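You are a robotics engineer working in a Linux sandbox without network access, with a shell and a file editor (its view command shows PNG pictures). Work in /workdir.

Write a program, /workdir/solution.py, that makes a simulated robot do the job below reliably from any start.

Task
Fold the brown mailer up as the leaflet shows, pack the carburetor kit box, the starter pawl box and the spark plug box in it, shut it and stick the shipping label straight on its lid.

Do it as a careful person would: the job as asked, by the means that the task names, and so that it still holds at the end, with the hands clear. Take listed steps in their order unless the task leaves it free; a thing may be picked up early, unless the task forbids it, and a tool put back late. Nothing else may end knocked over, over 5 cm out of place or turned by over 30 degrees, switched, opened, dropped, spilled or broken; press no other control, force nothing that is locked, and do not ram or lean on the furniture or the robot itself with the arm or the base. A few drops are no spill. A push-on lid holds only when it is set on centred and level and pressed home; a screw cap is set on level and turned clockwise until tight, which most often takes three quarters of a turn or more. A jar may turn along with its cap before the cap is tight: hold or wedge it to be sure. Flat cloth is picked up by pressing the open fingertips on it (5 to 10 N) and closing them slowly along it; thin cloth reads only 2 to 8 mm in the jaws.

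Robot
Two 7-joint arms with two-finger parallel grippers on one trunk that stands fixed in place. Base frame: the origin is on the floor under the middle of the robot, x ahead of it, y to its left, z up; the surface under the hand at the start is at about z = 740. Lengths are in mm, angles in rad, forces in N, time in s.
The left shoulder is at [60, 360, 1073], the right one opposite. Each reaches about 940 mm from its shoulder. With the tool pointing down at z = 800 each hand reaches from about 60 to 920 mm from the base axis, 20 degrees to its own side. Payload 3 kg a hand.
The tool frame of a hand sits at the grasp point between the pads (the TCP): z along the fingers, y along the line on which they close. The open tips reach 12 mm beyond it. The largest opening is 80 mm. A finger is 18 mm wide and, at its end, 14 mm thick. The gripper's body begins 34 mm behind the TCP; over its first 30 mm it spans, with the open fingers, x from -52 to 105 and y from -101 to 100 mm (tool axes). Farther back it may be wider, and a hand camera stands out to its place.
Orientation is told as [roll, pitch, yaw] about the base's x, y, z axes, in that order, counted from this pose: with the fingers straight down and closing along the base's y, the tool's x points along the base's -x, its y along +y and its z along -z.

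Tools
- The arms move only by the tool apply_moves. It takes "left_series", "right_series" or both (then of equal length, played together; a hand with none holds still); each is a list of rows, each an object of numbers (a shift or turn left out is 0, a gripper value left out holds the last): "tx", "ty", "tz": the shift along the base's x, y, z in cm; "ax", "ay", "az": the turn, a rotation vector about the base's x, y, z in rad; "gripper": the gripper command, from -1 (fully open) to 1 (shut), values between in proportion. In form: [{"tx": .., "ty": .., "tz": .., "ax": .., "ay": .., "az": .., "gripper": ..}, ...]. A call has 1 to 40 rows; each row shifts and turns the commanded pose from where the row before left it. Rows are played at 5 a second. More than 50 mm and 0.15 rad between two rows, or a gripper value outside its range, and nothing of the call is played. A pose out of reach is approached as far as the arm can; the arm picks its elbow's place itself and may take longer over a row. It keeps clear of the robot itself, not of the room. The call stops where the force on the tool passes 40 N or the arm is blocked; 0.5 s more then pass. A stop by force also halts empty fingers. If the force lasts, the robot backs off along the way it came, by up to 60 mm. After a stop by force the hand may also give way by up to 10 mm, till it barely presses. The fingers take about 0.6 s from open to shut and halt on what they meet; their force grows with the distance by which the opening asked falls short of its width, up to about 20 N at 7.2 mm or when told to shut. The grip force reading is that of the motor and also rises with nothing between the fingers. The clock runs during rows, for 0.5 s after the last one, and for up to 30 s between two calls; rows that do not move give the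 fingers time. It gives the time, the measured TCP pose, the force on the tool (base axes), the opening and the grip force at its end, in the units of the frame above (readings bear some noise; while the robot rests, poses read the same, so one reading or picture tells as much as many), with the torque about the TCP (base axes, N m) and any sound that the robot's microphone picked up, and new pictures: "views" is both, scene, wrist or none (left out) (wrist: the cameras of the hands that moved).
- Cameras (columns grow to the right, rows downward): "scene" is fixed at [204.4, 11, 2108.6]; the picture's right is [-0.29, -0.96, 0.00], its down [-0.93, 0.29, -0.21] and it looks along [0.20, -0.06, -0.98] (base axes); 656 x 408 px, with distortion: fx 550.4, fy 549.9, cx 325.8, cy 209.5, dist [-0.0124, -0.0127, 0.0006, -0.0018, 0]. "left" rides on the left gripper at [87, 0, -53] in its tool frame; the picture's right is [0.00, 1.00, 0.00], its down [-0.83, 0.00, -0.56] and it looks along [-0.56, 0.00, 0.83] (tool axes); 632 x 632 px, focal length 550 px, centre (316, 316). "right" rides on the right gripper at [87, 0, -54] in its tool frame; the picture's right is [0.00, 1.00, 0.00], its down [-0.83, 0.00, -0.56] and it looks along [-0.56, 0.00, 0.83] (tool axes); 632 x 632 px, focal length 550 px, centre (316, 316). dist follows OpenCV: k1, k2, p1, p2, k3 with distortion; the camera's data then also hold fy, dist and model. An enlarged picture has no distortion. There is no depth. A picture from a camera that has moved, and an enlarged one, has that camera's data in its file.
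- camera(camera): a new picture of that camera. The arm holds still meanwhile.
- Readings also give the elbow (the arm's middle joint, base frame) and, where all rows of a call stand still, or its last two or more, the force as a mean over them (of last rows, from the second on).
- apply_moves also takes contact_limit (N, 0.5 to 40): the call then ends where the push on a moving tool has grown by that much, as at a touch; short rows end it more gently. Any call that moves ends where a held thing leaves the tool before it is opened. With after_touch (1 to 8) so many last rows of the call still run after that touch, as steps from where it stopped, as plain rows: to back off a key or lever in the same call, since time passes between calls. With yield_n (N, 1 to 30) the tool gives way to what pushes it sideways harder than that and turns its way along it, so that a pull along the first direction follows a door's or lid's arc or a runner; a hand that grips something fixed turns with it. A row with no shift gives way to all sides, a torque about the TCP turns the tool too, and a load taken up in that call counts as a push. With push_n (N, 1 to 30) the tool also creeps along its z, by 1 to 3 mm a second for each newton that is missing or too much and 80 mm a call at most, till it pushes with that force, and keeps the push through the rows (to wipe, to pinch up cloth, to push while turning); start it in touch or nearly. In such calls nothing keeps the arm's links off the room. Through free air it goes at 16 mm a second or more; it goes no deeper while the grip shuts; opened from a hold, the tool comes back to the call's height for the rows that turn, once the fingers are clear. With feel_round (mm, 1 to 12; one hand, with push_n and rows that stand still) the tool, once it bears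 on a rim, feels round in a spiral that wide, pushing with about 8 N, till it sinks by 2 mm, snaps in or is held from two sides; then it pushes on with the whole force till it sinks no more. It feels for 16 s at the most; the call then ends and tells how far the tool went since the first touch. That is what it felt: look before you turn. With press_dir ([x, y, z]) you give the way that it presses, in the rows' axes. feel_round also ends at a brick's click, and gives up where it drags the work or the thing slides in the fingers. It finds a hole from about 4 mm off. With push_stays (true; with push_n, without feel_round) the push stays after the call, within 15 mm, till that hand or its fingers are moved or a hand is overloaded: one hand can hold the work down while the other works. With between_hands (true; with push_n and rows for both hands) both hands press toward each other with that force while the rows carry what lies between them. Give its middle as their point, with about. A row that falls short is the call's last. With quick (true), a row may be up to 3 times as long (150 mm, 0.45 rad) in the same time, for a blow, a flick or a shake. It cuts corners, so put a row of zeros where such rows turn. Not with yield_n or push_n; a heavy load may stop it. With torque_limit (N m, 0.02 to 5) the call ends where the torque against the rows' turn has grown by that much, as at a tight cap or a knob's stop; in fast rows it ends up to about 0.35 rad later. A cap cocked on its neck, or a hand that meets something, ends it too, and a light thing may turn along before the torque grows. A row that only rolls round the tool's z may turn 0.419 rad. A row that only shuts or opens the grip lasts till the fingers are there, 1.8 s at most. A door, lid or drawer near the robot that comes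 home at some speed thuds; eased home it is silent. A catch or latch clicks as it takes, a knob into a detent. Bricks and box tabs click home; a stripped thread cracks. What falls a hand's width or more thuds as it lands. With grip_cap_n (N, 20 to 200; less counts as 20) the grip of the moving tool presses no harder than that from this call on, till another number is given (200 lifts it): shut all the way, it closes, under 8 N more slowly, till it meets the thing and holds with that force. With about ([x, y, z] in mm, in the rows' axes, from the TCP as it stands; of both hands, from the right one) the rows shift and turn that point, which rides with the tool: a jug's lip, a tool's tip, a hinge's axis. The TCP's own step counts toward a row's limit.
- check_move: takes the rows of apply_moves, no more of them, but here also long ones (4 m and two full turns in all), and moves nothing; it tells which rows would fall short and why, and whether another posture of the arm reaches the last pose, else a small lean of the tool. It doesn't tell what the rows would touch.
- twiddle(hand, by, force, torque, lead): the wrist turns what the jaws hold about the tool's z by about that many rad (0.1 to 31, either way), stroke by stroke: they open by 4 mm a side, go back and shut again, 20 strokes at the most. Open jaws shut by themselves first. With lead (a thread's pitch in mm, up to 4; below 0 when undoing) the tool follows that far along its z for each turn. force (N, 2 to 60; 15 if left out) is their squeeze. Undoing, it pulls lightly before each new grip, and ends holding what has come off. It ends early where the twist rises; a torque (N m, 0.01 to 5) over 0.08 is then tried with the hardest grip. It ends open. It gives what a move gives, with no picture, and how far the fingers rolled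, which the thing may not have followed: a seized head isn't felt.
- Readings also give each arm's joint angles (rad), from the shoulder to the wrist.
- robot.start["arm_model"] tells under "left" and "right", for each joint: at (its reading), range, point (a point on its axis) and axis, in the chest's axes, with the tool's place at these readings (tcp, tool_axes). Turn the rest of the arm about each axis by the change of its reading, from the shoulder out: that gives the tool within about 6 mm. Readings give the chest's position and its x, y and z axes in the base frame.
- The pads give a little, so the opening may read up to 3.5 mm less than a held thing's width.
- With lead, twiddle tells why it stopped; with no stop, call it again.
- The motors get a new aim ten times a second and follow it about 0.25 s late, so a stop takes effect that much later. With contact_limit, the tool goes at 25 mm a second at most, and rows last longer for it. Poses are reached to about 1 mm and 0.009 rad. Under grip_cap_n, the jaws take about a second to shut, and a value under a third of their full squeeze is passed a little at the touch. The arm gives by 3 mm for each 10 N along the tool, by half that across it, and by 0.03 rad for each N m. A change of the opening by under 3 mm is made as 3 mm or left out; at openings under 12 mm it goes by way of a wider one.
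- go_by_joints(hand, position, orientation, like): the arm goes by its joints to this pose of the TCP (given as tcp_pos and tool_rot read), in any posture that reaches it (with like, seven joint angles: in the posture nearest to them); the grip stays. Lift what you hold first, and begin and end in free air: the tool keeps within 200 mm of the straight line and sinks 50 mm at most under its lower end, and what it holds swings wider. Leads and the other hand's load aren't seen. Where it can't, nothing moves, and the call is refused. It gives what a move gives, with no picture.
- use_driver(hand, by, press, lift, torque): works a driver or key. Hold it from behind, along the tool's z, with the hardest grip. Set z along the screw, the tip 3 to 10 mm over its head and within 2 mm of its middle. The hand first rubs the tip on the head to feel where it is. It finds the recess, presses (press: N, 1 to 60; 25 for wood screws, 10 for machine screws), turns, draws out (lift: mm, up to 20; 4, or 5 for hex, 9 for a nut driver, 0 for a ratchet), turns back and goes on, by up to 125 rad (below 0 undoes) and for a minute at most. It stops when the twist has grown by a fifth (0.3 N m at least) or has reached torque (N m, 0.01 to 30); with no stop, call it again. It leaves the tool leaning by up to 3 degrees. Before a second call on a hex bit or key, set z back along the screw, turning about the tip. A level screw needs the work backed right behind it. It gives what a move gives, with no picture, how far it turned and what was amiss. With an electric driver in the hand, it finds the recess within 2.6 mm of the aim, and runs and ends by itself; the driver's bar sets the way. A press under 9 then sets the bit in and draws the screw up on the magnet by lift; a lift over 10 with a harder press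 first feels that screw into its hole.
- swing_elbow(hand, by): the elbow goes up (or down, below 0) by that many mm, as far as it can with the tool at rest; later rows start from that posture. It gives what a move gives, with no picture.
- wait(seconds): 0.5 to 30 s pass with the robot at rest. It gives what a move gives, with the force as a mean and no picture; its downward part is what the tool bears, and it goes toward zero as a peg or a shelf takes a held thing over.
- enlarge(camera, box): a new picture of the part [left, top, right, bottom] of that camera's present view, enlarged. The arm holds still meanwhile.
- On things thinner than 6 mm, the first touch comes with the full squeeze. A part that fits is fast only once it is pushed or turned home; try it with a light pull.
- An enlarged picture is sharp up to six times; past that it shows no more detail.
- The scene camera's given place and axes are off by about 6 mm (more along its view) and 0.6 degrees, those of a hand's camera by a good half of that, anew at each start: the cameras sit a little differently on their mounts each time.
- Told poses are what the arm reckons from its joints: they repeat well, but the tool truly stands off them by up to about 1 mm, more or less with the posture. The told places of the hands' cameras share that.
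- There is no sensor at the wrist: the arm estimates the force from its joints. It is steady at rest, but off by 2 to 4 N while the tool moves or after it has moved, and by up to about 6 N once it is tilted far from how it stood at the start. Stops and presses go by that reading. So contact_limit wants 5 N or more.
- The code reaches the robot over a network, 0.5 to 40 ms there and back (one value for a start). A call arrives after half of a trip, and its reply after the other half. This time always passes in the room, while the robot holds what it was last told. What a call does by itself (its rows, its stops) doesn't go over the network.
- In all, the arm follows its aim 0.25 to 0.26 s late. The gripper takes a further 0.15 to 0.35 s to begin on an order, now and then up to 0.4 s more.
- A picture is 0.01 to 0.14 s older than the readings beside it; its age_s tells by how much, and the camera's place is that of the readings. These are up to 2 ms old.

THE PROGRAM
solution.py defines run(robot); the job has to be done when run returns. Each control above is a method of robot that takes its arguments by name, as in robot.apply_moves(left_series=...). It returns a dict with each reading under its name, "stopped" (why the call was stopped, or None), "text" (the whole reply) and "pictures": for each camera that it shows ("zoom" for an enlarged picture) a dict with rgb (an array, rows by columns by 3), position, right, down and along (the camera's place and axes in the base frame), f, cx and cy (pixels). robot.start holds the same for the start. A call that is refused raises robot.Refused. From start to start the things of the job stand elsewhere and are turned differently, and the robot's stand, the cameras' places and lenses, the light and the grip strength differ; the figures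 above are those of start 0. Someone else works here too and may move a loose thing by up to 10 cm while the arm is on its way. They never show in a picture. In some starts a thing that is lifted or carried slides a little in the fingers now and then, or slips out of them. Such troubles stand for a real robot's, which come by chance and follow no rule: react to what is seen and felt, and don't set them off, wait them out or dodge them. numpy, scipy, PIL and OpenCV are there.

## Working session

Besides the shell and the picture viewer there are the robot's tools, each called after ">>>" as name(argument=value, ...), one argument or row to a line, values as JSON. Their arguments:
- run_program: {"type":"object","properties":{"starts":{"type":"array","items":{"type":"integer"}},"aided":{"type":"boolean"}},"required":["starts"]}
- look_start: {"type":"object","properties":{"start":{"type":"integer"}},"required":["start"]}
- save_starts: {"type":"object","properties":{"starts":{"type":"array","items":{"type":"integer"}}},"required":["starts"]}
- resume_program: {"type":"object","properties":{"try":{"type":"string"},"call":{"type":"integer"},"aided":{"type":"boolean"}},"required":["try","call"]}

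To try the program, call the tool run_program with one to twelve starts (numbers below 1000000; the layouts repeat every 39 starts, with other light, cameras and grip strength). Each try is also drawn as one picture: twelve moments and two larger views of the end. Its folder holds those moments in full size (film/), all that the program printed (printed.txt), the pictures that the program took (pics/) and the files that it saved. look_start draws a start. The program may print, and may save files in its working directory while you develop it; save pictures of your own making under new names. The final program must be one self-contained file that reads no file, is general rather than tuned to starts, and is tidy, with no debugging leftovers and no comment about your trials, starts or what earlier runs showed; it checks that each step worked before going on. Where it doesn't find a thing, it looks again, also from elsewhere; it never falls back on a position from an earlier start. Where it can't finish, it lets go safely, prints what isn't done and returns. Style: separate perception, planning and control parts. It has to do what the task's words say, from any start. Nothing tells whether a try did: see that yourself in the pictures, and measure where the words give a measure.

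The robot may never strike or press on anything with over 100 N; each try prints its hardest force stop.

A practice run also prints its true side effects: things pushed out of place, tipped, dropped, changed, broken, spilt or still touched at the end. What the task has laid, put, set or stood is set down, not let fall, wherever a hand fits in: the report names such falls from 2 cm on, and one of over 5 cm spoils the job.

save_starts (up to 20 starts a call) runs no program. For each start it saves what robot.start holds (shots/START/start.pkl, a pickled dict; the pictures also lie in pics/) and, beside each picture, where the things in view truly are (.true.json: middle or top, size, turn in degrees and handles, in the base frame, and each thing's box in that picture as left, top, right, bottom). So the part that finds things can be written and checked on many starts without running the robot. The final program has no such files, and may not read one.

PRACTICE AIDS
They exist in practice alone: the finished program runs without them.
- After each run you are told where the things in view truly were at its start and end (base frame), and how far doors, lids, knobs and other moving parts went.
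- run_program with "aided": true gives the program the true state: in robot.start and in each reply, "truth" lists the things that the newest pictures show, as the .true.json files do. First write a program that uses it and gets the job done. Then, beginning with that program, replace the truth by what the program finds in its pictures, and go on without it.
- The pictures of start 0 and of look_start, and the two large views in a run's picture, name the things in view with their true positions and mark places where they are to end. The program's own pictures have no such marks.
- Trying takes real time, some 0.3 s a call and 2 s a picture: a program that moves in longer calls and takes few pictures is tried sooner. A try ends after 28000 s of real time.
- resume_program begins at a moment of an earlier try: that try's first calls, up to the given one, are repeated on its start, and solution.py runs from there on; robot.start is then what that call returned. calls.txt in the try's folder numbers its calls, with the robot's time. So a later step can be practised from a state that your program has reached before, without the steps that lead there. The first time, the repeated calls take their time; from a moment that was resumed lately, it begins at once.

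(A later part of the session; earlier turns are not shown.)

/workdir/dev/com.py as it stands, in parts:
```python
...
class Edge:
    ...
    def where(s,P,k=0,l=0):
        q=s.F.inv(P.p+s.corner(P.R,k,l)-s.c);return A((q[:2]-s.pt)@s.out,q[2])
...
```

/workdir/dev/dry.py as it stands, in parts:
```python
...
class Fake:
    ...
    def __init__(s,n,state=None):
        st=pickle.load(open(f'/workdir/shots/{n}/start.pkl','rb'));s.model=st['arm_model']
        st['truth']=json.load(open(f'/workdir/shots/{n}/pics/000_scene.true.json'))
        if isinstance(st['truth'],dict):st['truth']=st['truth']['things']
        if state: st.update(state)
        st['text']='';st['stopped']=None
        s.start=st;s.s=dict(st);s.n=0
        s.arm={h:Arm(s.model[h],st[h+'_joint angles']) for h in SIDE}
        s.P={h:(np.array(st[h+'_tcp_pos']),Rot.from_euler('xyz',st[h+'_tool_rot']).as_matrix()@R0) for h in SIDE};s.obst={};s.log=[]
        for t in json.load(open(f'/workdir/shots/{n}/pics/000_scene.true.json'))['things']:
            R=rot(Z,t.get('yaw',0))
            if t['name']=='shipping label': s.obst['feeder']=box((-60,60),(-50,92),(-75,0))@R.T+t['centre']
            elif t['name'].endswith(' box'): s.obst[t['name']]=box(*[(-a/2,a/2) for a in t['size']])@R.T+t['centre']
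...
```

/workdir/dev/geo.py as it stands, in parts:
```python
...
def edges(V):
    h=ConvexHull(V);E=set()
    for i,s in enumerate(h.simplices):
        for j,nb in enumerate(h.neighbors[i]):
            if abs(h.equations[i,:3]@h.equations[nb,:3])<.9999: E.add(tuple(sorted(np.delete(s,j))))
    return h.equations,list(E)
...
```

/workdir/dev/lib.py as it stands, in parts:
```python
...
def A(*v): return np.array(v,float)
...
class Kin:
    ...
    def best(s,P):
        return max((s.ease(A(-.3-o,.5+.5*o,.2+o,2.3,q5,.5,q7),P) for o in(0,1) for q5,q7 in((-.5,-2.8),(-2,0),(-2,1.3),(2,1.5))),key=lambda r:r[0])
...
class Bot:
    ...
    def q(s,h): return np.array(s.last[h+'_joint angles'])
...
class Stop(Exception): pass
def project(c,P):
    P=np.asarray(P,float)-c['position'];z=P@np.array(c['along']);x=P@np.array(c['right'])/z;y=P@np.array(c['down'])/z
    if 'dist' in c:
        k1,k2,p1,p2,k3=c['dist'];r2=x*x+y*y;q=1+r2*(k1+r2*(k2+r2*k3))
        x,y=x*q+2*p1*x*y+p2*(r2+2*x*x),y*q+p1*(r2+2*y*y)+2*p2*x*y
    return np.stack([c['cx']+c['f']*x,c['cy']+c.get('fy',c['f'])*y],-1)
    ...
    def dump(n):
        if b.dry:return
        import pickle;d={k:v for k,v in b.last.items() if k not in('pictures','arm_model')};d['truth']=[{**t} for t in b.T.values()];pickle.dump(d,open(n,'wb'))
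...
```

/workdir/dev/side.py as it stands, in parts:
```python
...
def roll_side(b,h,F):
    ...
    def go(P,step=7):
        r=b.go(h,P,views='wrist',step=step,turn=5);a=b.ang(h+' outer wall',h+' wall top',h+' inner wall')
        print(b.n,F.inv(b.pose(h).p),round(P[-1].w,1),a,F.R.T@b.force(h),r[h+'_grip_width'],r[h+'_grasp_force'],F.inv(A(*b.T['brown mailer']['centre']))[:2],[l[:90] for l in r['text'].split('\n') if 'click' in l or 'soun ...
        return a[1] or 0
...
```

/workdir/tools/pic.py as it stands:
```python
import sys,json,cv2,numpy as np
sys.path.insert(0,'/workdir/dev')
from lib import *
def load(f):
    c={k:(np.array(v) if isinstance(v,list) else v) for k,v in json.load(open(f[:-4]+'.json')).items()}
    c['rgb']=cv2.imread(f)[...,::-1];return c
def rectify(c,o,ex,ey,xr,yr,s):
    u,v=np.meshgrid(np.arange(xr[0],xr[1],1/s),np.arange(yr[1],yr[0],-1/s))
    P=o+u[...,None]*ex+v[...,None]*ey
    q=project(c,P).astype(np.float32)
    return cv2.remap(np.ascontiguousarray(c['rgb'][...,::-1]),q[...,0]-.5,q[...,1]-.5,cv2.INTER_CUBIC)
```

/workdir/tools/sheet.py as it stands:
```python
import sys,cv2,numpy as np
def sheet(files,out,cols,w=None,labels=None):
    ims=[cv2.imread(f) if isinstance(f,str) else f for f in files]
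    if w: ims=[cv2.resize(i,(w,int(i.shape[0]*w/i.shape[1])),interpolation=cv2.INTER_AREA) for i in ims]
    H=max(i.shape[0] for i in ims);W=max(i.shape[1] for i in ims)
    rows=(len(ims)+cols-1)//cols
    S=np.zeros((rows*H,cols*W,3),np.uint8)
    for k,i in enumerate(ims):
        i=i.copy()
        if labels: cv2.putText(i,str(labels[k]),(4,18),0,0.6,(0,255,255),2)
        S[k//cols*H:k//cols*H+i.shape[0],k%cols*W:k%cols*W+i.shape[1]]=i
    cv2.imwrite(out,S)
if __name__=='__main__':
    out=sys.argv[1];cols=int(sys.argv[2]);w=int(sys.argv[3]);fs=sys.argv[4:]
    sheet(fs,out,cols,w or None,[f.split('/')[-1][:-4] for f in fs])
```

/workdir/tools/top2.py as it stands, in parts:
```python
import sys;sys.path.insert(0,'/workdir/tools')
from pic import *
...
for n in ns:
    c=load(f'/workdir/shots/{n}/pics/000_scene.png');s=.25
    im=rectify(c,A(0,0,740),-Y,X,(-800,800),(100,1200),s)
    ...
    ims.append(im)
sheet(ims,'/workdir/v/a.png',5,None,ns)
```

```bash
cd /workdir; cat > tools/edge.py <<'E'
import sys;sys.path.insert(0,'/workdir/tools')
from pic import *
from sheet import sheet
def edge(c):
    xs=np.arange(200,470,1.5);ys=np.arange(-560,561,4.);best=[]
    rgb=np.log(cv2.GaussianBlur(c['rgb'].astype(np.float32),(0,0),.6)+8)
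    for slope in np.linspace(-.02,.02,9):
        P=np.stack(np.broadcast_arrays(xs[:,None]+slope*ys,ys,740.),-1);q=project(c,P).astype(np.float32)-.5
        I=cv2.remap(rgb,q[...,0],q[...,1],cv2.INTER_LINEAR,borderValue=(np.nan,)*3)
        d=np.nan_to_num(np.clip(I[4:]-I[:-4],-.06,.06));far=np.roll(I,-8,0)[2:-2];grey=np.nan_to_num(np.ptp(far,axis=2),nan=9)<.3
        d=cv2.blur(d*grey[...,None],(25,1));s=np.linalg.norm(d,axis=2).mean(1);best.append(s)
    S=np.array(best);i,j=np.unravel_index(S.argmax(),S.shape);s=S.max(0);s2=np.where(abs(xs[2:-2]-xs[2+j])>15,s,0)
    return xs[2+j],S[i,j],xs[2+s2.argmax()],s2.max(),np.median(s)
E={};ims=[]
for n in range(39):
    c=load(f'/workdir/shots/{n}/pics/000_scene.png');e=edge(c);E[n]=e[0]
    T={t['name']:t for t in json.load(open(f'/workdir/shots/{n}/pics/000_scene.true.json'))['things']}
    l=T.get('shipping label',{});m=T.get('brown mailer',{})
    print(n,'edge %.0f %.3f | %.0f %.3f | %.3f'%e,'label',l.get('centre'),l.get('yaw'),'mailer',m.get('centre'),m.get('yaw'))
    im=rectify(c,A(0,0,740),-Y,X,(-600,600),(190,470),.33)
    for a in(0,380):cv2.line(im,(a,int((470-e[0])*.33)),(a+16,int((470-e[0])*.33)),(0,0,255),1)
    ims.append(im)
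sheet(ims,'/workdir/v/a.png',4,None,list(range(39)));json.dump(E,open('/workdir/tools/edges.json','w'))
E
python3 tools/edge.py | sed 's/\.0,/,/g;s/, 815.0\]//;s/, 741.0\]//'
```

```text
0 edge 293 0.057 | 203 0.048 | 0.024 label [479, -344 -121.0 mailer [442, -40 -110.0
1 edge 344 0.082 | 328 0.037 | 0.018 label [741, -347 -76.0 mailer [687, -22 62.0
2 edge 298 0.063 | 215 0.040 | 0.012 label [689, -279 -122.0 mailer [526, -13 -68.0
3 edge 402 0.078 | 372 0.070 | 0.017 label [758, -356 -105.0 mailer [554, -52 -67.0
4 edge 390 0.072 | 412 0.069 | 0.017 label [649, -320 -79.0 mailer [527, -19 -82.0
5 edge 338 0.087 | 322 0.033 | 0.021 label [519, -459 -116.0 mailer [611, -67 170.0
6 edge 348 0.081 | 257 0.031 | 0.017 label [572, -432 -82.0 mailer [579, -132 -13.0
7 edge 278 0.054 | 401 0.052 | 0.017 label [675, -340 -69.0 mailer [558, 72 -112.0
8 edge 402 0.095 | 214 0.057 | 0.019 label [575, -408 -117.0 mailer [558, -87 -73.0
9 edge 352 0.074 | 203 0.048 | 0.020 label [504, -519 -97.0 mailer [519, -101 -123.0
10 edge 342 0.080 | 312 0.079 | 0.023 label [505, -364 -82.0 mailer [557, -47 -100.0
11 edge 392 0.092 | 374 0.080 | 0.016 label [580, -378 -113.0 mailer [588, -44 -125.0
12 edge 302 0.056 | 203 0.044 | 0.014 label [482, -497 -120.0 mailer [460, -23 -148.0
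13 edge 412 0.072 | 226 0.060 | 0.023 label [652, -371 -95.0 mailer [557, -17 -91.0
14 edge 257 0.077 | 232 0.041 | 0.017 label [474, -442 -66.0 mailer [474, -78 -84.0
15 edge 390 0.060 | 287 0.058 | 0.020 label [742, -396 -94.0 mailer [524, -38 -119.0
16 edge 287 0.072 | 256 0.030 | 0.016 label [636, -370 -89.0 mailer [519, 3 -112.0
17 edge 302 0.083 | 239 0.057 | 0.014 label [591, -351 -88.0 mailer [450, 6 -80.0
18 edge 350 0.083 | 334 0.052 | 0.016 label [615, -408 -76.0 mailer [537, -107 -37.0
19 edge 383 0.044 | 275 0.036 | 0.018 label [668, -390 -90.0 mailer [637, 59 -178.0
20 edge 294 0.065 | 264 0.062 | 0.016 label [601, -200 -107.0 mailer [434, 145 -105.0
21 edge 318 0.062 | 203 0.041 | 0.012 label [496, -531 -56.0 mailer [423, -77 -65.0
22 edge 268 0.050 | 346 0.038 | 0.019 label [544, -431 -115.0 mailer [530, -169 38.0
23 edge 293 0.043 | 258 0.041 | 0.024 label [683, -301 -75.0 mailer [491, 164 -129.0
24 edge 340 0.073 | 224 0.058 | 0.027 label [490, -388 -67.0 mailer [501, -9 -89.0
25 edge 400 0.077 | 250 0.062 | 0.019 label [755, -392 -86.0 mailer [660, -82 132.0
26 edge 402 0.074 | 258 0.056 | 0.017 label [663, -467 -68.0 mailer [639, -15 161.0
27 edge 300 0.075 | 274 0.065 | 0.014 label [605, -290 -98.0 mailer [517, 25 -79.0
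28 edge 246 0.057 | 216 0.023 | 0.014 label [642, -314 -65.0 mailer [409, -90 -58.0
29 edge 336 0.057 | 234 0.022 | 0.016 label [747, -375 -95.0 mailer [511, -1 -73.0
30 edge 304 0.065 | 256 0.054 | 0.020 label [554, -380 -101.0 mailer [447, 84 -118.0
31 edge 263 0.069 | 203 0.057 | 0.016 label [618, -330 -63.0 mailer [376, 17 -116.0
32 edge 302 0.081 | 204 0.045 | 0.017 label [465, -416 -90.0 mailer [478, -109 -91.0
33 edge 239 0.063 | 305 0.061 | 0.012 label [610, -288 -103.0 mailer [414, 19 -86.0
34 edge 413 0.053 | 245 0.040 | 0.016 label [750, -348 -66.0 mailer [599, -60 -6.0
35 edge 446 0.065 | 287 0.043 | 0.014 label [783, -345 -95.0 mailer [560, -1 -102.0
36 edge 359 0.048 | 443 0.025 | 0.013 label [485, -378 -84.0 mailer [578, -88 -140.0
37 edge 400 0.073 | 251 0.054 | 0.018 label [569, -423 -99.0 mailer [569, 15 -71.0
38 edge 350 0.062 | 210 0.054 | 0.014 label [591, -481 -76.0 mailer [481, -133 -74.0
```

View /workdir/v/a.png

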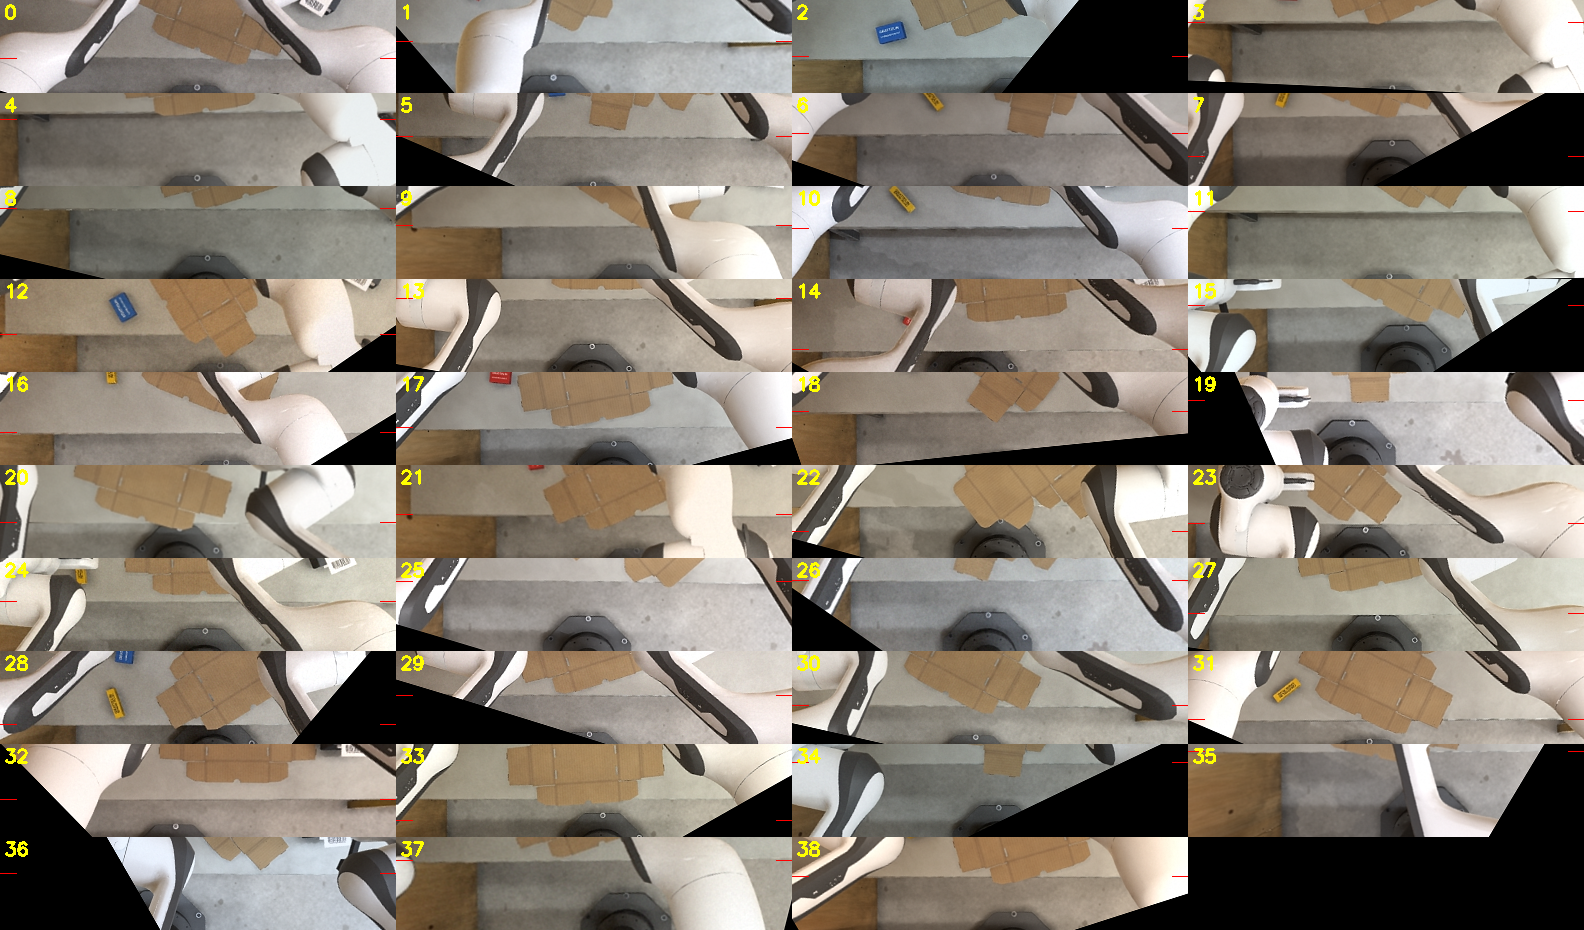

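```bash
cd /workdir; tail -4 runs/053_start33/printed.txt | cut -c1-400; cat runs/053_start14/printed.txt | cut -c1-220 | head; python3 - <<'E'
import pickle
s=pickle.load(open('/workdir/shots/33/start.pkl','rb'));print({k:s[k] for k in s if 'tcp' in k or 'joint' in k});print([k for k in s]);print({k:(v if k!='rgb' else v.shape) for k,v in s['pictures']['left'].items()})
E
python3 tools/sheet.py v/a.png 6 316 $(for i in 0 1 5 6 9 12; do echo shots/$i/pics/000_left.png shots/$i/pics/000_right.png; done)
```

```text
Refused: it found no way there; nothing moved
 Error
hold [-6.7 -4.3 18.6] [ 1.9  1.7 17.5]
#14 under:  | [475.0, -78.0, 741.0] -84.0 t0 lF=[-1.  -0.5  0.3]
#15 150:  | [475.0, -78.0, 741.0] -84.0 t0 lF=[-0.5  1.   0. ]
#17 rest:  | [475.0, -78.0, 741.0] -84.0 t0 lF=[ 0.3  0.7 -1.7]
#18 again 0:  | [475.0, -78.0, 741.0] -84.0 t0 lF=[ 0.1 -0.3 -0.4]
#20 rest:  | [475.0, -78.0, 741.0] -84.0 t0 lF=[0.6 1.5 0.2]
{'left_tcp_pos': [490.8, 321.3, 994.8], 'left_joint angles': [0.019, -0.241, 0.072, 2.55, 0.023, 0.833, 0.072], 'right_tcp_pos': [616.1, -160.8, 1026.1], 'right_joint angles': [0.264, 0.171, 0.084, 1.97, -0.017, 1.002, 0.356]}
['stopped', 'text', 'clock', 'left_tcp_pos', 'left_tool_rot', 'left_wrist_force', 'left_wrist_torque', 'left_grip_width', 'left_grasp_force', 'left_joint angles', 'left_elbow', 'right_tcp_pos', 'right_tool_rot', 'right_wrist_force', 'right_wrist_torque', 'right_grip_width', 'right_grasp_force', 'right_joint angles', 'right_elbow', 'chest position', 'chest axes', 'pictures', 'arm_model']
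{'position': array([ 404. ,  322.3, 1048.7]), 'right': array([ 3.e-04,  1.e+00, -2.e-04]), 'down': array([ 8.270e-01, -2.000e-04,  5.622e-01]), 'along': array([ 5.622e-01, -3.000e-04, -8.270e-01]), 'f': 550.5, 'cx': 316.0, 'cy': 316.0, 'age_s': 0.119, 'rgb': (632, 632, 3)}
```

View /workdir/v/a.png

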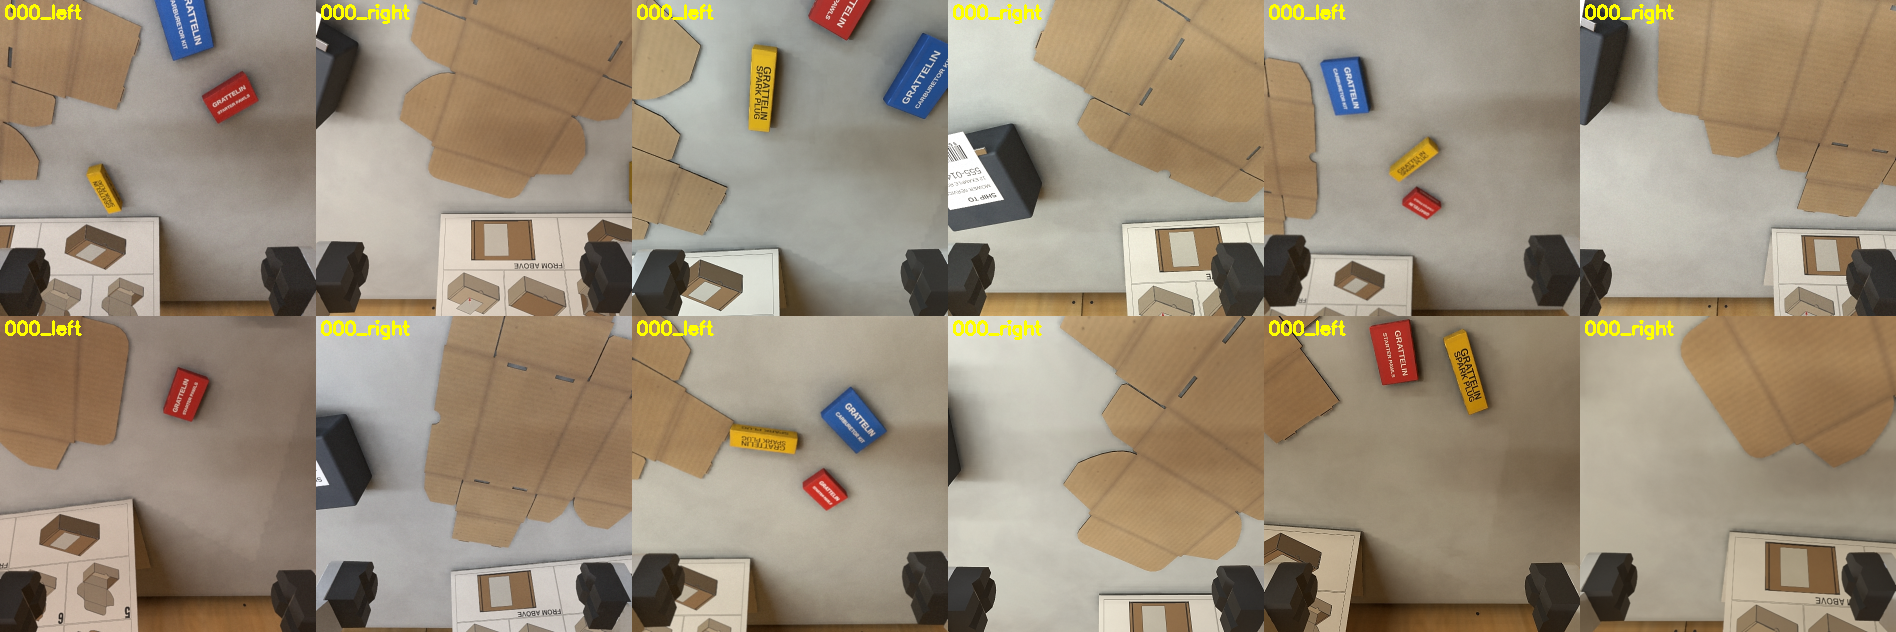

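```bash
cd /workdir; ls; ls dev tools; wc -l dev/*.py; nproc; free -g; cat mk.sh; cat dev/lib.py
```

```text
__pycache__
dev
mk.sh
pics
runs
shots
solution.py
start0
tools
v
dev:
back.py
close.py
com.py
dry.py
e1.py
e2.py
e3.py
ears.py
f1.py
front.py
geo.py
job.py
label.py
lib.py
lib_old.py
side.py

tools:
all.sh
edge.py
edges.json
pic.py
sheet.py
state.py
tab.py
top.py
top2.py
   20 dev/back.py
   52 dev/close.py
   72 dev/com.py
   88 dev/dry.py
   10 dev/e1.py
   37 dev/e2.py
   49 dev/e3.py
   39 dev/ears.py
   24 dev/f1.py
   17 dev/front.py
   88 dev/geo.py
    8 dev/job.py
   22 dev/label.py
  185 dev/lib.py
   84 dev/lib_old.py
   46 dev/side.py
  841 total
2
               total        used        free      shared  buff/cache   available
Mem:               3           0           3           0           0           3
Swap:              0           0           0
#!/bin/bash
cd /workdir; cat dev/lib.py "$@" > solution.py; python3 -m py_compile solution.py && echo ok
import numpy as np, cv2
from collections import namedtuple
from scipy.spatial.transform import Rotation as Rot
np.set_printoptions(precision=1,suppress=True,linewidth=200)
R0=np.diag([-1.,1.,-1.])
Z=np.array([0,0,1.]);X=np.array([1.,0,0]);Y=np.array([0,1.,0])
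rad=np.radians;deg=np.degrees
TIP=12.2
def A(*v): return np.array(v,float)
def sin(a): return np.sin(rad(a))
def cos(a): return np.cos(rad(a))
def unit(v): v=np.asarray(v,float); return v/np.linalg.norm(v)
def rot(axis,d): return Rot.from_rotvec(unit(axis)*rad(d)).as_matrix()
def down(yaw=0): return rot(Z,yaw)@R0
SIDE={'right':1,'left':-1};OTHER={'left':'right','right':'left'}
class Pose(namedtuple('Pose','p yaw lean w')):
    @property
    def R(s): return Rot.from_rotvec(rad(A(-s.lean[1],s.lean[0],0))).as_matrix()@down(s.yaw)
    def __add__(s,d): return s._replace(p=s.p+d)
    def __sub__(s,d): return s._replace(p=s.p-d)
    def grip(s,w): return s._replace(w=w)
    def mix(s,o,f): return Pose(s.p+(o.p-s.p)*f,s.yaw+(o.yaw-s.yaw)*f,s.lean+(o.lean-s.lean)*f,o.w)
def to_pose(h,p,R,w):
    up=-R[:,2];n=np.hypot(*up[:2]);lean=up[:2]/max(n,1e-9)*deg(np.arctan2(n,up[2]))
    Q=Rot.from_rotvec(rad(A(-lean[1],lean[0],0))).as_matrix().T@R@R0;yaw=deg(np.arctan2(Q[1,0],Q[0,0]));c=70*SIDE[h]
    return Pose(np.array(p,float),(yaw-c+180)%360-180+c,lean,w)
class Fr:
    """mailer frame; side=-1 mirrors u"""
    def __init__(s,o,yaw,side=1,z0=740): s.o=A(o[0],o[1],z0);s.yaw=yaw;s.side=side;s.R=rot(Z,yaw)@np.diag([side,1.,1.])
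    def of(s,h): return Fr(s.o,s.yaw,SIDE[h],s.o[2])
    def p(s,*v): return s.o+s.R@(A(*v) if len(v)==3 else np.asarray(v[0],float))
    def d(s,*v): return s.R@A(*v)
    def inv(s,p): return s.R.T@(p-s.o)
    def __call__(s,u,v,z,t=0,lean=(0,0),w=0,at=(0,0,TIP)):
        P=Pose(s.p(u,v,z),s.yaw+90+s.side*t,s.d(*lean,0)[:2],w)
        return P+(-P.R@(A(*at)*A(1,s.side,1)))
MODEL={"left": {"at": [0.03508, -0.38327, 0.07645, 2.70666, 0.04032, 0.81786, 0.08011], "range": [[-2.86234, 2.86234], [-1.72788, 1.72788], [-2.86234, 2.86234], [0.10472, 3.03687], [-2.86234, 2.86234], [-0.57596, 3.12414], [-3.64774, 2.07694]], "point": [[60.0, 360.0, 0.0], [60.0, 360.0, 0.0], [-58.1, 364.1, 293.1], [17.9, 355.2, 323.8], [353.1, 325.4, 121.4], [353.1, 325.4, 121.4], [440.8, 318.4, 14.3]], "axis": [[0.0, 0.0, -1.0], [0.035, 0.9994, 0.0], [0.3738, -0.0131, -0.9274], [0.1056, 0.994, 0.0285], [-0.7273, 0.0576, 0.6839], [0.0782, 0.9969, -0.0009], [0.0003, 0.0008, 1.0]], "slides": [False, False, False, False, False, False, False], "tcp": [440.8, 318.3, -85.7], "tool_axes": [[-1.0, -0.0018, 0.0003], [-0.0018, 1.0, -0.0008], [-0.0003, -0.0008, -1.0]]}, "right": {"at": [0.40719, 0.03072, 0.07679, 2.19964, -0.00349, 0.91193, 0.4866], "range": [[-2.86234, 2.86234], [-1.72788, 1.72788], [-2.86234, 2.86234], [0.10472, 3.03687], [-2.86234, 2.86234], [-0.57596, 3.12414], [-3.64774, 2.07694]], "point": [[60.0, -360.0, 0.0], [60.0, -360.0, 0.0], [68.9, -356.2, 315.9], [141.9, -317.8, 313.3], [455.1, -152.7, 143.2], [455.1, -152.7, 143.2], [532.8, -111.7, 36.2]], "axis": [[0.0, 0.0, 1.0], [-0.396, 0.9183, 0.0], [0.0282, 0.0122, 0.9995], [-0.4653, 0.8852, 0.0024], [0.6989, 0.369, -0.6127], [-0.4672, 0.8842, -0.0004], [-0.0004, -0.0006, -1.0]], "slides": [False, False, False, False, False, False, False],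 "tcp": [532.8, -111.7, -63.8], "tool_axes": [[-1.0, 0.0005, 0.0004], [0.0005, 1.0, -0.0006], [-0.0004, -0.0006, -1.0]]}}
def aim(F,pt,z,y,w,at):
    z=unit(F.d(*z));y=F.d(*y)*F.side;y=unit(y-z*(y@z));R=np.c_[np.cross(y,z),y,z]
    return to_pose('right' if F.side>0 else 'left',F.p(*pt)-R@(A(*at)*A(1,F.side,1)),R,w)
class Kin:
    def __init__(s,m,h):
        s.at=np.array(m['at']);s.rg=np.array(m['range']);s.pt=np.array(m['point']);s.ax=np.array([unit(a) for a in m['axis']]);s.tcp=np.array(m['tcp']);s.R=Rot.from_matrix(np.array(m['tool_axes']).T).as_matrix();s.side=SIDE[h];s.rg[1,0]=0
    def fk(s,q):
        R=np.eye(3);t=np.zeros(3);P=[];Ax=[]
        for pt,ax,a in zip(s.pt,s.ax,q-s.at):
            P.append(R@pt+t);Ax.append(R@ax);Q=rot(ax,deg(a));t=t+R@(pt-Q@pt);R=R@Q
        return R@s.tcp+t,R@s.R,np.array(P),np.array(Ax)
    def swivel(s,q):
        P=s.fk(q)[2];a=unit(P[4]-P[0]);e=P[3]-P[0];up=unit(Z-a*a[2]);return deg(np.arctan2(e@np.cross(a,up)*s.side,e@up))
    def solve(s,q,P,want):
        for i in range(6):
            p,R,C,Ax=s.fk(q);J=np.r_[np.cross(Ax,p-C).T/300,Ax.T];n=np.linalg.svd(J)[2][-1];w=s.swivel(q)
            k=np.clip((want-w)/((s.swivel(q+n*.01)-w)/.01),-.06,.06)*(i<4)
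            room=lambda q:np.delete(np.minimum(q-s.rg[:,0],s.rg[:,1]-q),3).min()
            if room(q+k*n)<.25: k=.03*np.sign(room(q+n*.01)-room(q))*(room(q)<.25 and i<4)
            q=q+k*n+J.T@np.linalg.solve(J@J.T+1e-4*np.eye(6),np.r_[(P.p-CHEST-p)/300,Rot.from_matrix(P.R@R.T).as_rotvec()])
        return q
    def ease(s,q,P,n=50,gain=.5):
        for it in range(n):
            p,R,C,Ax=s.fk(q);J=np.r_[np.cross(Ax,p-C).T/300,Ax.T];e=np.r_[(P.p-CHEST-p)/300,Rot.from_matrix(P.R@R.T).as_rotvec()]
            g=np.exp(-4*(q-s.rg[:,0]))-np.exp(-4*(s.rg[:,1]-q));nv=np.linalg.svd(J)[2][-1]
            d=J.T@np.linalg.solve(J@J.T+1e-3*np.eye(6),e)+nv*np.clip(nv@g*gain,-.08,.08)*(it<n-6);q=q+d/max(1,abs(d).max()/.4)
        ok=np.linalg.norm(e)<.003 and C[4,2]+CHEST[2]>815 and -15<s.swivel(q)<80 and q[1]>0
        return (np.minimum(q-s.rg[:,0],s.rg[:,1]-q).min() if ok else -9),q
    def best(s,P):
        return max((s.ease(A(-.3-o,.5+.5*o,.2+o,2.3,q5,.5,q7),P) for o in(0,1) for q5,q7 in((-.5,-2.8),(-2,0),(-2,1.3),(2,1.5))),key=lambda r:r[0])
    def reach(s,q,P,n=4):
        for i in range(n):
            p,R,C,Ax=s.fk(q);J=np.r_[np.cross(Ax,p-C).T/300,Ax.T]
            d=J.T@np.linalg.solve(J@J.T+1e-3*np.eye(6),np.r_[(P.p-CHEST-p)/300,Rot.from_matrix(P.R@R.T).as_rotvec()]);q=q+d/max(1,abs(d).max()/.4)
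        return q
    def posture(s,P,want):
        az=np.arctan2(360+P.p[1]*s.side,P.p[0]-60);q=s.reach(A(az-1,.75,.9,2.4,-1.2,.65,az+.8-rad(P.yaw*s.side)),P,14)
        for i in range(6):q=s.solve(q,P,want)
        return q
    def route(s,q,poses,goal):
        qs=[q]
        for i,P in enumerate(poses[1:]): qs.append(s.reach(qs[-1]+(goal-qs[-1])/(len(poses)-1-i),P))
        keep=[0]
        for j in range(2,len(qs)):
            i=keep[-1];line=np.array([P.p for P in poses[i:j+1]])-CHEST
            if max(np.linalg.norm(line-s.fk(qs[i]+(qs[j]-qs[i])*f)[0],axis=1).min() for f in(.25,.5,.75))>14: keep.append(j-1)
        return [(poses[k],qs[k]) for k in keep[1:]+[len(qs)-1]]
CHEST=A(0,0,1073)
class Bot:
    def __init__(s,robot):
        s.r=robot;s.last=robot.start;s.n=0;s.T={};s.dry=type(robot).__name__=='Fake';s.note(robot.start)
        s.cmd={h:s.pose(h)._replace(w=None) for h in SIDE};s.arm={h:Kin(robot.start.get('arm_model',MODEL)[h],h) for h in SIDE}
    def note(s,r):
        s.last={**s.last,**r}
        for t in r.get('truth') or []: s.T[t['name'].replace('brown mailer ','')]=t
        return r
    def pose(s,h):
        return to_pose(h,s.last[h+'_tcp_pos'],Rot.from_euler('xyz',s.last[h+'_tool_rot']).as_matrix()@R0,s.last[h+'_grip_width'])
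    def force(s,h): return np.array(s.last[h+'_wrist_force'])
    def move(s,left=None,right=None,step=40,turn=8,v=0,carry=False,**kw):
        W={h:([w] if isinstance(w,Pose) else w) for h,w in(('left',left),('right',right)) if w is not None}
        n=max(len(w) for w in W.values());tr={h:[s.cmd[h]] for h in W}
        for i in range(n):
            seg={h:(tr[h][-1],w[min(i,len(w)-1)]) for h,w in W.items()}
            k=max(max(1,np.ceil(np.linalg.norm(b.p-a.p)/step-1e-6),np.ceil((abs(b.yaw-a.yaw)**2+np.sum((b.lean-a.lean)**2))**.5/turn-1e-6)) for a,b in seg.values())
            for h,(a,b) in seg.items(): tr[h]+=[a.mix(b,(j+1)/k) for j in range(int(k))]
        def row(a,b):
            r=dict(zip(('tx','ty','tz','ax','ay','az'),map(float,np.r_[(b.p-a.p)/10,Rot.from_matrix(b.R@a.R.T).as_rotvec()])))
            if b.w is not None: r['gripper']=float(np.clip(1-b.w/40,-1,1))
            return r
        rows={h:[row(a,b) for a,b in zip(t,t[1:])] for h,t in tr.items()}
        N=len(next(iter(rows.values())));views=kw.pop('views',None)
        for a in range(0,N,40):
            k2=dict(kw)
            if views and a+40>=N:k2['views']=views
            r=s.note(s.r.apply_moves(**{h+'_series':rows[h][a:a+40] for h in rows},**k2));s.n+=1
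            for h in rows: s.cmd[h]=tr[h][min(a+40,N)]
            if 'left the tool' in str(r['stopped']) and not carry:
                print('   (left the tool)',r['stopped'][:30]);k=a+int(r['stopped'].split('row ')[1].split()[0])-1
                for h in rows:s.cmd[h]=s.pose(h)._replace(w=s.cmd[h].w)
                return s.move(**{h:tr[h][k+1:] for h in rows},step=49,turn=8.4,views=views,**kw)
            bad=r['stopped'] or 'out of reach' in r['text']
            if v or (bad and 'contact_limit' not in kw):s.show(W)
            if bad or any(k in kw for k in('push_n','yield_n')):
                for h in rows:s.cmd[h]=s.pose(h)._replace(w=s.cmd[h].w)
            if bad:
                if 'contact_limit' not in kw: raise Stop(str(r['stopped']))
                break
        return r
    def go(s,h,path,**kw): return s.move(**{h:path},**kw)
    def stay(s,h,n,**kw): return s.go(h,[s.cmd[h]]*n,**kw)
    def jump(s,h,P,out=.9):
        az=float(np.arctan2(360+P.p[1]*SIDE[h],P.p[0]-60))
        like=A(az-1.2*out,.4+.4*out,out,2.4,-1.4*out,.2+.5*out,az+.9*out-rad(P.yaw*SIDE[h]))
        s.joints(h,P,like)
    def joints(s,h,P,like):
        s.note(s.r.go_by_joints(hand=h,position=P.p.tolist(),orientation=Rot.from_matrix(P.R@R0).as_euler('xyz').tolist(),like=like.tolist()));s.n+=1
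        s.cmd[h]=P._replace(w=s.cmd[h].w)
    def q(s,h): return np.array(s.last[h+'_joint angles'])
    def travel(s,h,path,want=35,goal=None):
        path=[path] if isinstance(path,Pose) else path;poses=[s.cmd[h]]
        for b in path:
            a=poses[-1];k=int(max(8,np.linalg.norm(b.p-a.p)/12,abs(b.yaw-a.yaw)/5));poses+=[a.mix(b,(j+1)/k) for j in range(k)]
        w=path[-1].w
        if abs(w-s.last[h+'_grip_width'])>3.5 or s.cmd[h].w is None: s.go(h,s.cmd[h].grip(w))
        for P,q in s.arm[h].route(s.q(h),poses,s.arm[h].posture(path[-1],want) if goal is None else goal):
            if np.minimum(q-s.arm[h].rg[:,0]+[0,1.7,0,0,0,0,0],s.arm[h].rg[:,1]-q).min()<.08:print('   LIMIT',h,P.p,q)
            try: s.joints(h,P,q)
            except s.r.Refused: print('   refused',h,P.p,q,s.cmd[OTHER[h]].p);s.go(h,P)
        s.cmd[h]=path[-1]
        if s.q(h)[1]<.15 or abs(s.arm[h].swivel(s.q(h))-want)>10: print('   POSTURE',h,round(s.arm[h].swivel(s.q(h))),s.q(h))
    def card(s,F,**ang):
        if s.dry:s.r.set_blank(F,ang)
    def wait(s,t): s.n+=1;return s.note(s.r.wait(seconds=t))
    def show(s,hs=('left','right')):
        r=s.last
        ex=[l for l in r['text'].split('\n') if not l.startswith(('clock','left_','right_','chest','left joints','right joints','stopped','stops so far','hardest'))]
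        print(f"#{s.n} t={r['clock']}",*[f"{h[0].upper()} p={s.pose(h).p} e={s.pose(h).p-s.cmd[h].p} F={s.force(h)} w={r[h+'_grip_width']} q={np.array(r[h+'_joint angles'])}" for h in hs],('STOP '+str(r['stopped'])[:140]) if r['stopped'] else '',*[e[:200] for e in ex])
    def cam(s,c):
        s.n+=1;return s.note(s.r.camera(camera=c))['pictures'][c]
    def zoom(s,c,box):
        s.n+=1;return s.note(s.r.enlarge(camera=c,box=[int(b) for b in box]))['pictures']['zoom']
    def ang(s,*names):
        T={t['name'].replace('brown mailer ',''):t for t in s.last.get('truth') or []}
        return [T.get(n,{}).get('now') for n in names]
    def angles(s):
        T={t['name'].replace('brown mailer ',''):t for t in s.last.get('truth') or []}
        sh=lambda n:n.replace('left ','L').replace('right ','R').replace(' wall','').replace('wall ','').replace('front ear','fe').replace('back ear','be').replace('lid wing','wg').replace(' flap','')
        m=T.get('brown mailer',{})
        return ' '.join(f"{sh(n)}={T[n]['now']:.0f}" for n in sorted(T,key=sh) if abs(T[n].get('now',0))>=.5)+f" | {m.get('centre')} {m.get('yaw')} t{m.get('tilt')}"
class Stop(Exception): pass
def project(c,P):
    P=np.asarray(P,float)-c['position'];z=P@np.array(c['along']);x=P@np.array(c['right'])/z;y=P@np.array(c['down'])/z
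    if 'dist' in c:
        k1,k2,p1,p2,k3=c['dist'];r2=x*x+y*y;q=1+r2*(k1+r2*(k2+r2*k3))
        x,y=x*q+2*p1*x*y+p2*(r2+2*x*x),y*q+p1*(r2+2*y*y)+2*p2*x*y
    return np.stack([c['cx']+c['f']*x,c['cy']+c.get('fy',c['f'])*y],-1)
def run(robot):
    b=Bot(robot)
    def dump(n):
        if b.dry:return
        import pickle;d={k:v for k,v in b.last.items() if k not in('pictures','arm_model')};d['truth']=[{**t} for t in b.T.values()];pickle.dump(d,open(n,'wb'))
    dump('first.pkl')
    try: job(b)
    except Stop as e: print('ENDED',e)
    except Exception as e:
        import traceback;print(traceback.format_exc()[-700:],'Error')
    dump('last.pkl')
```

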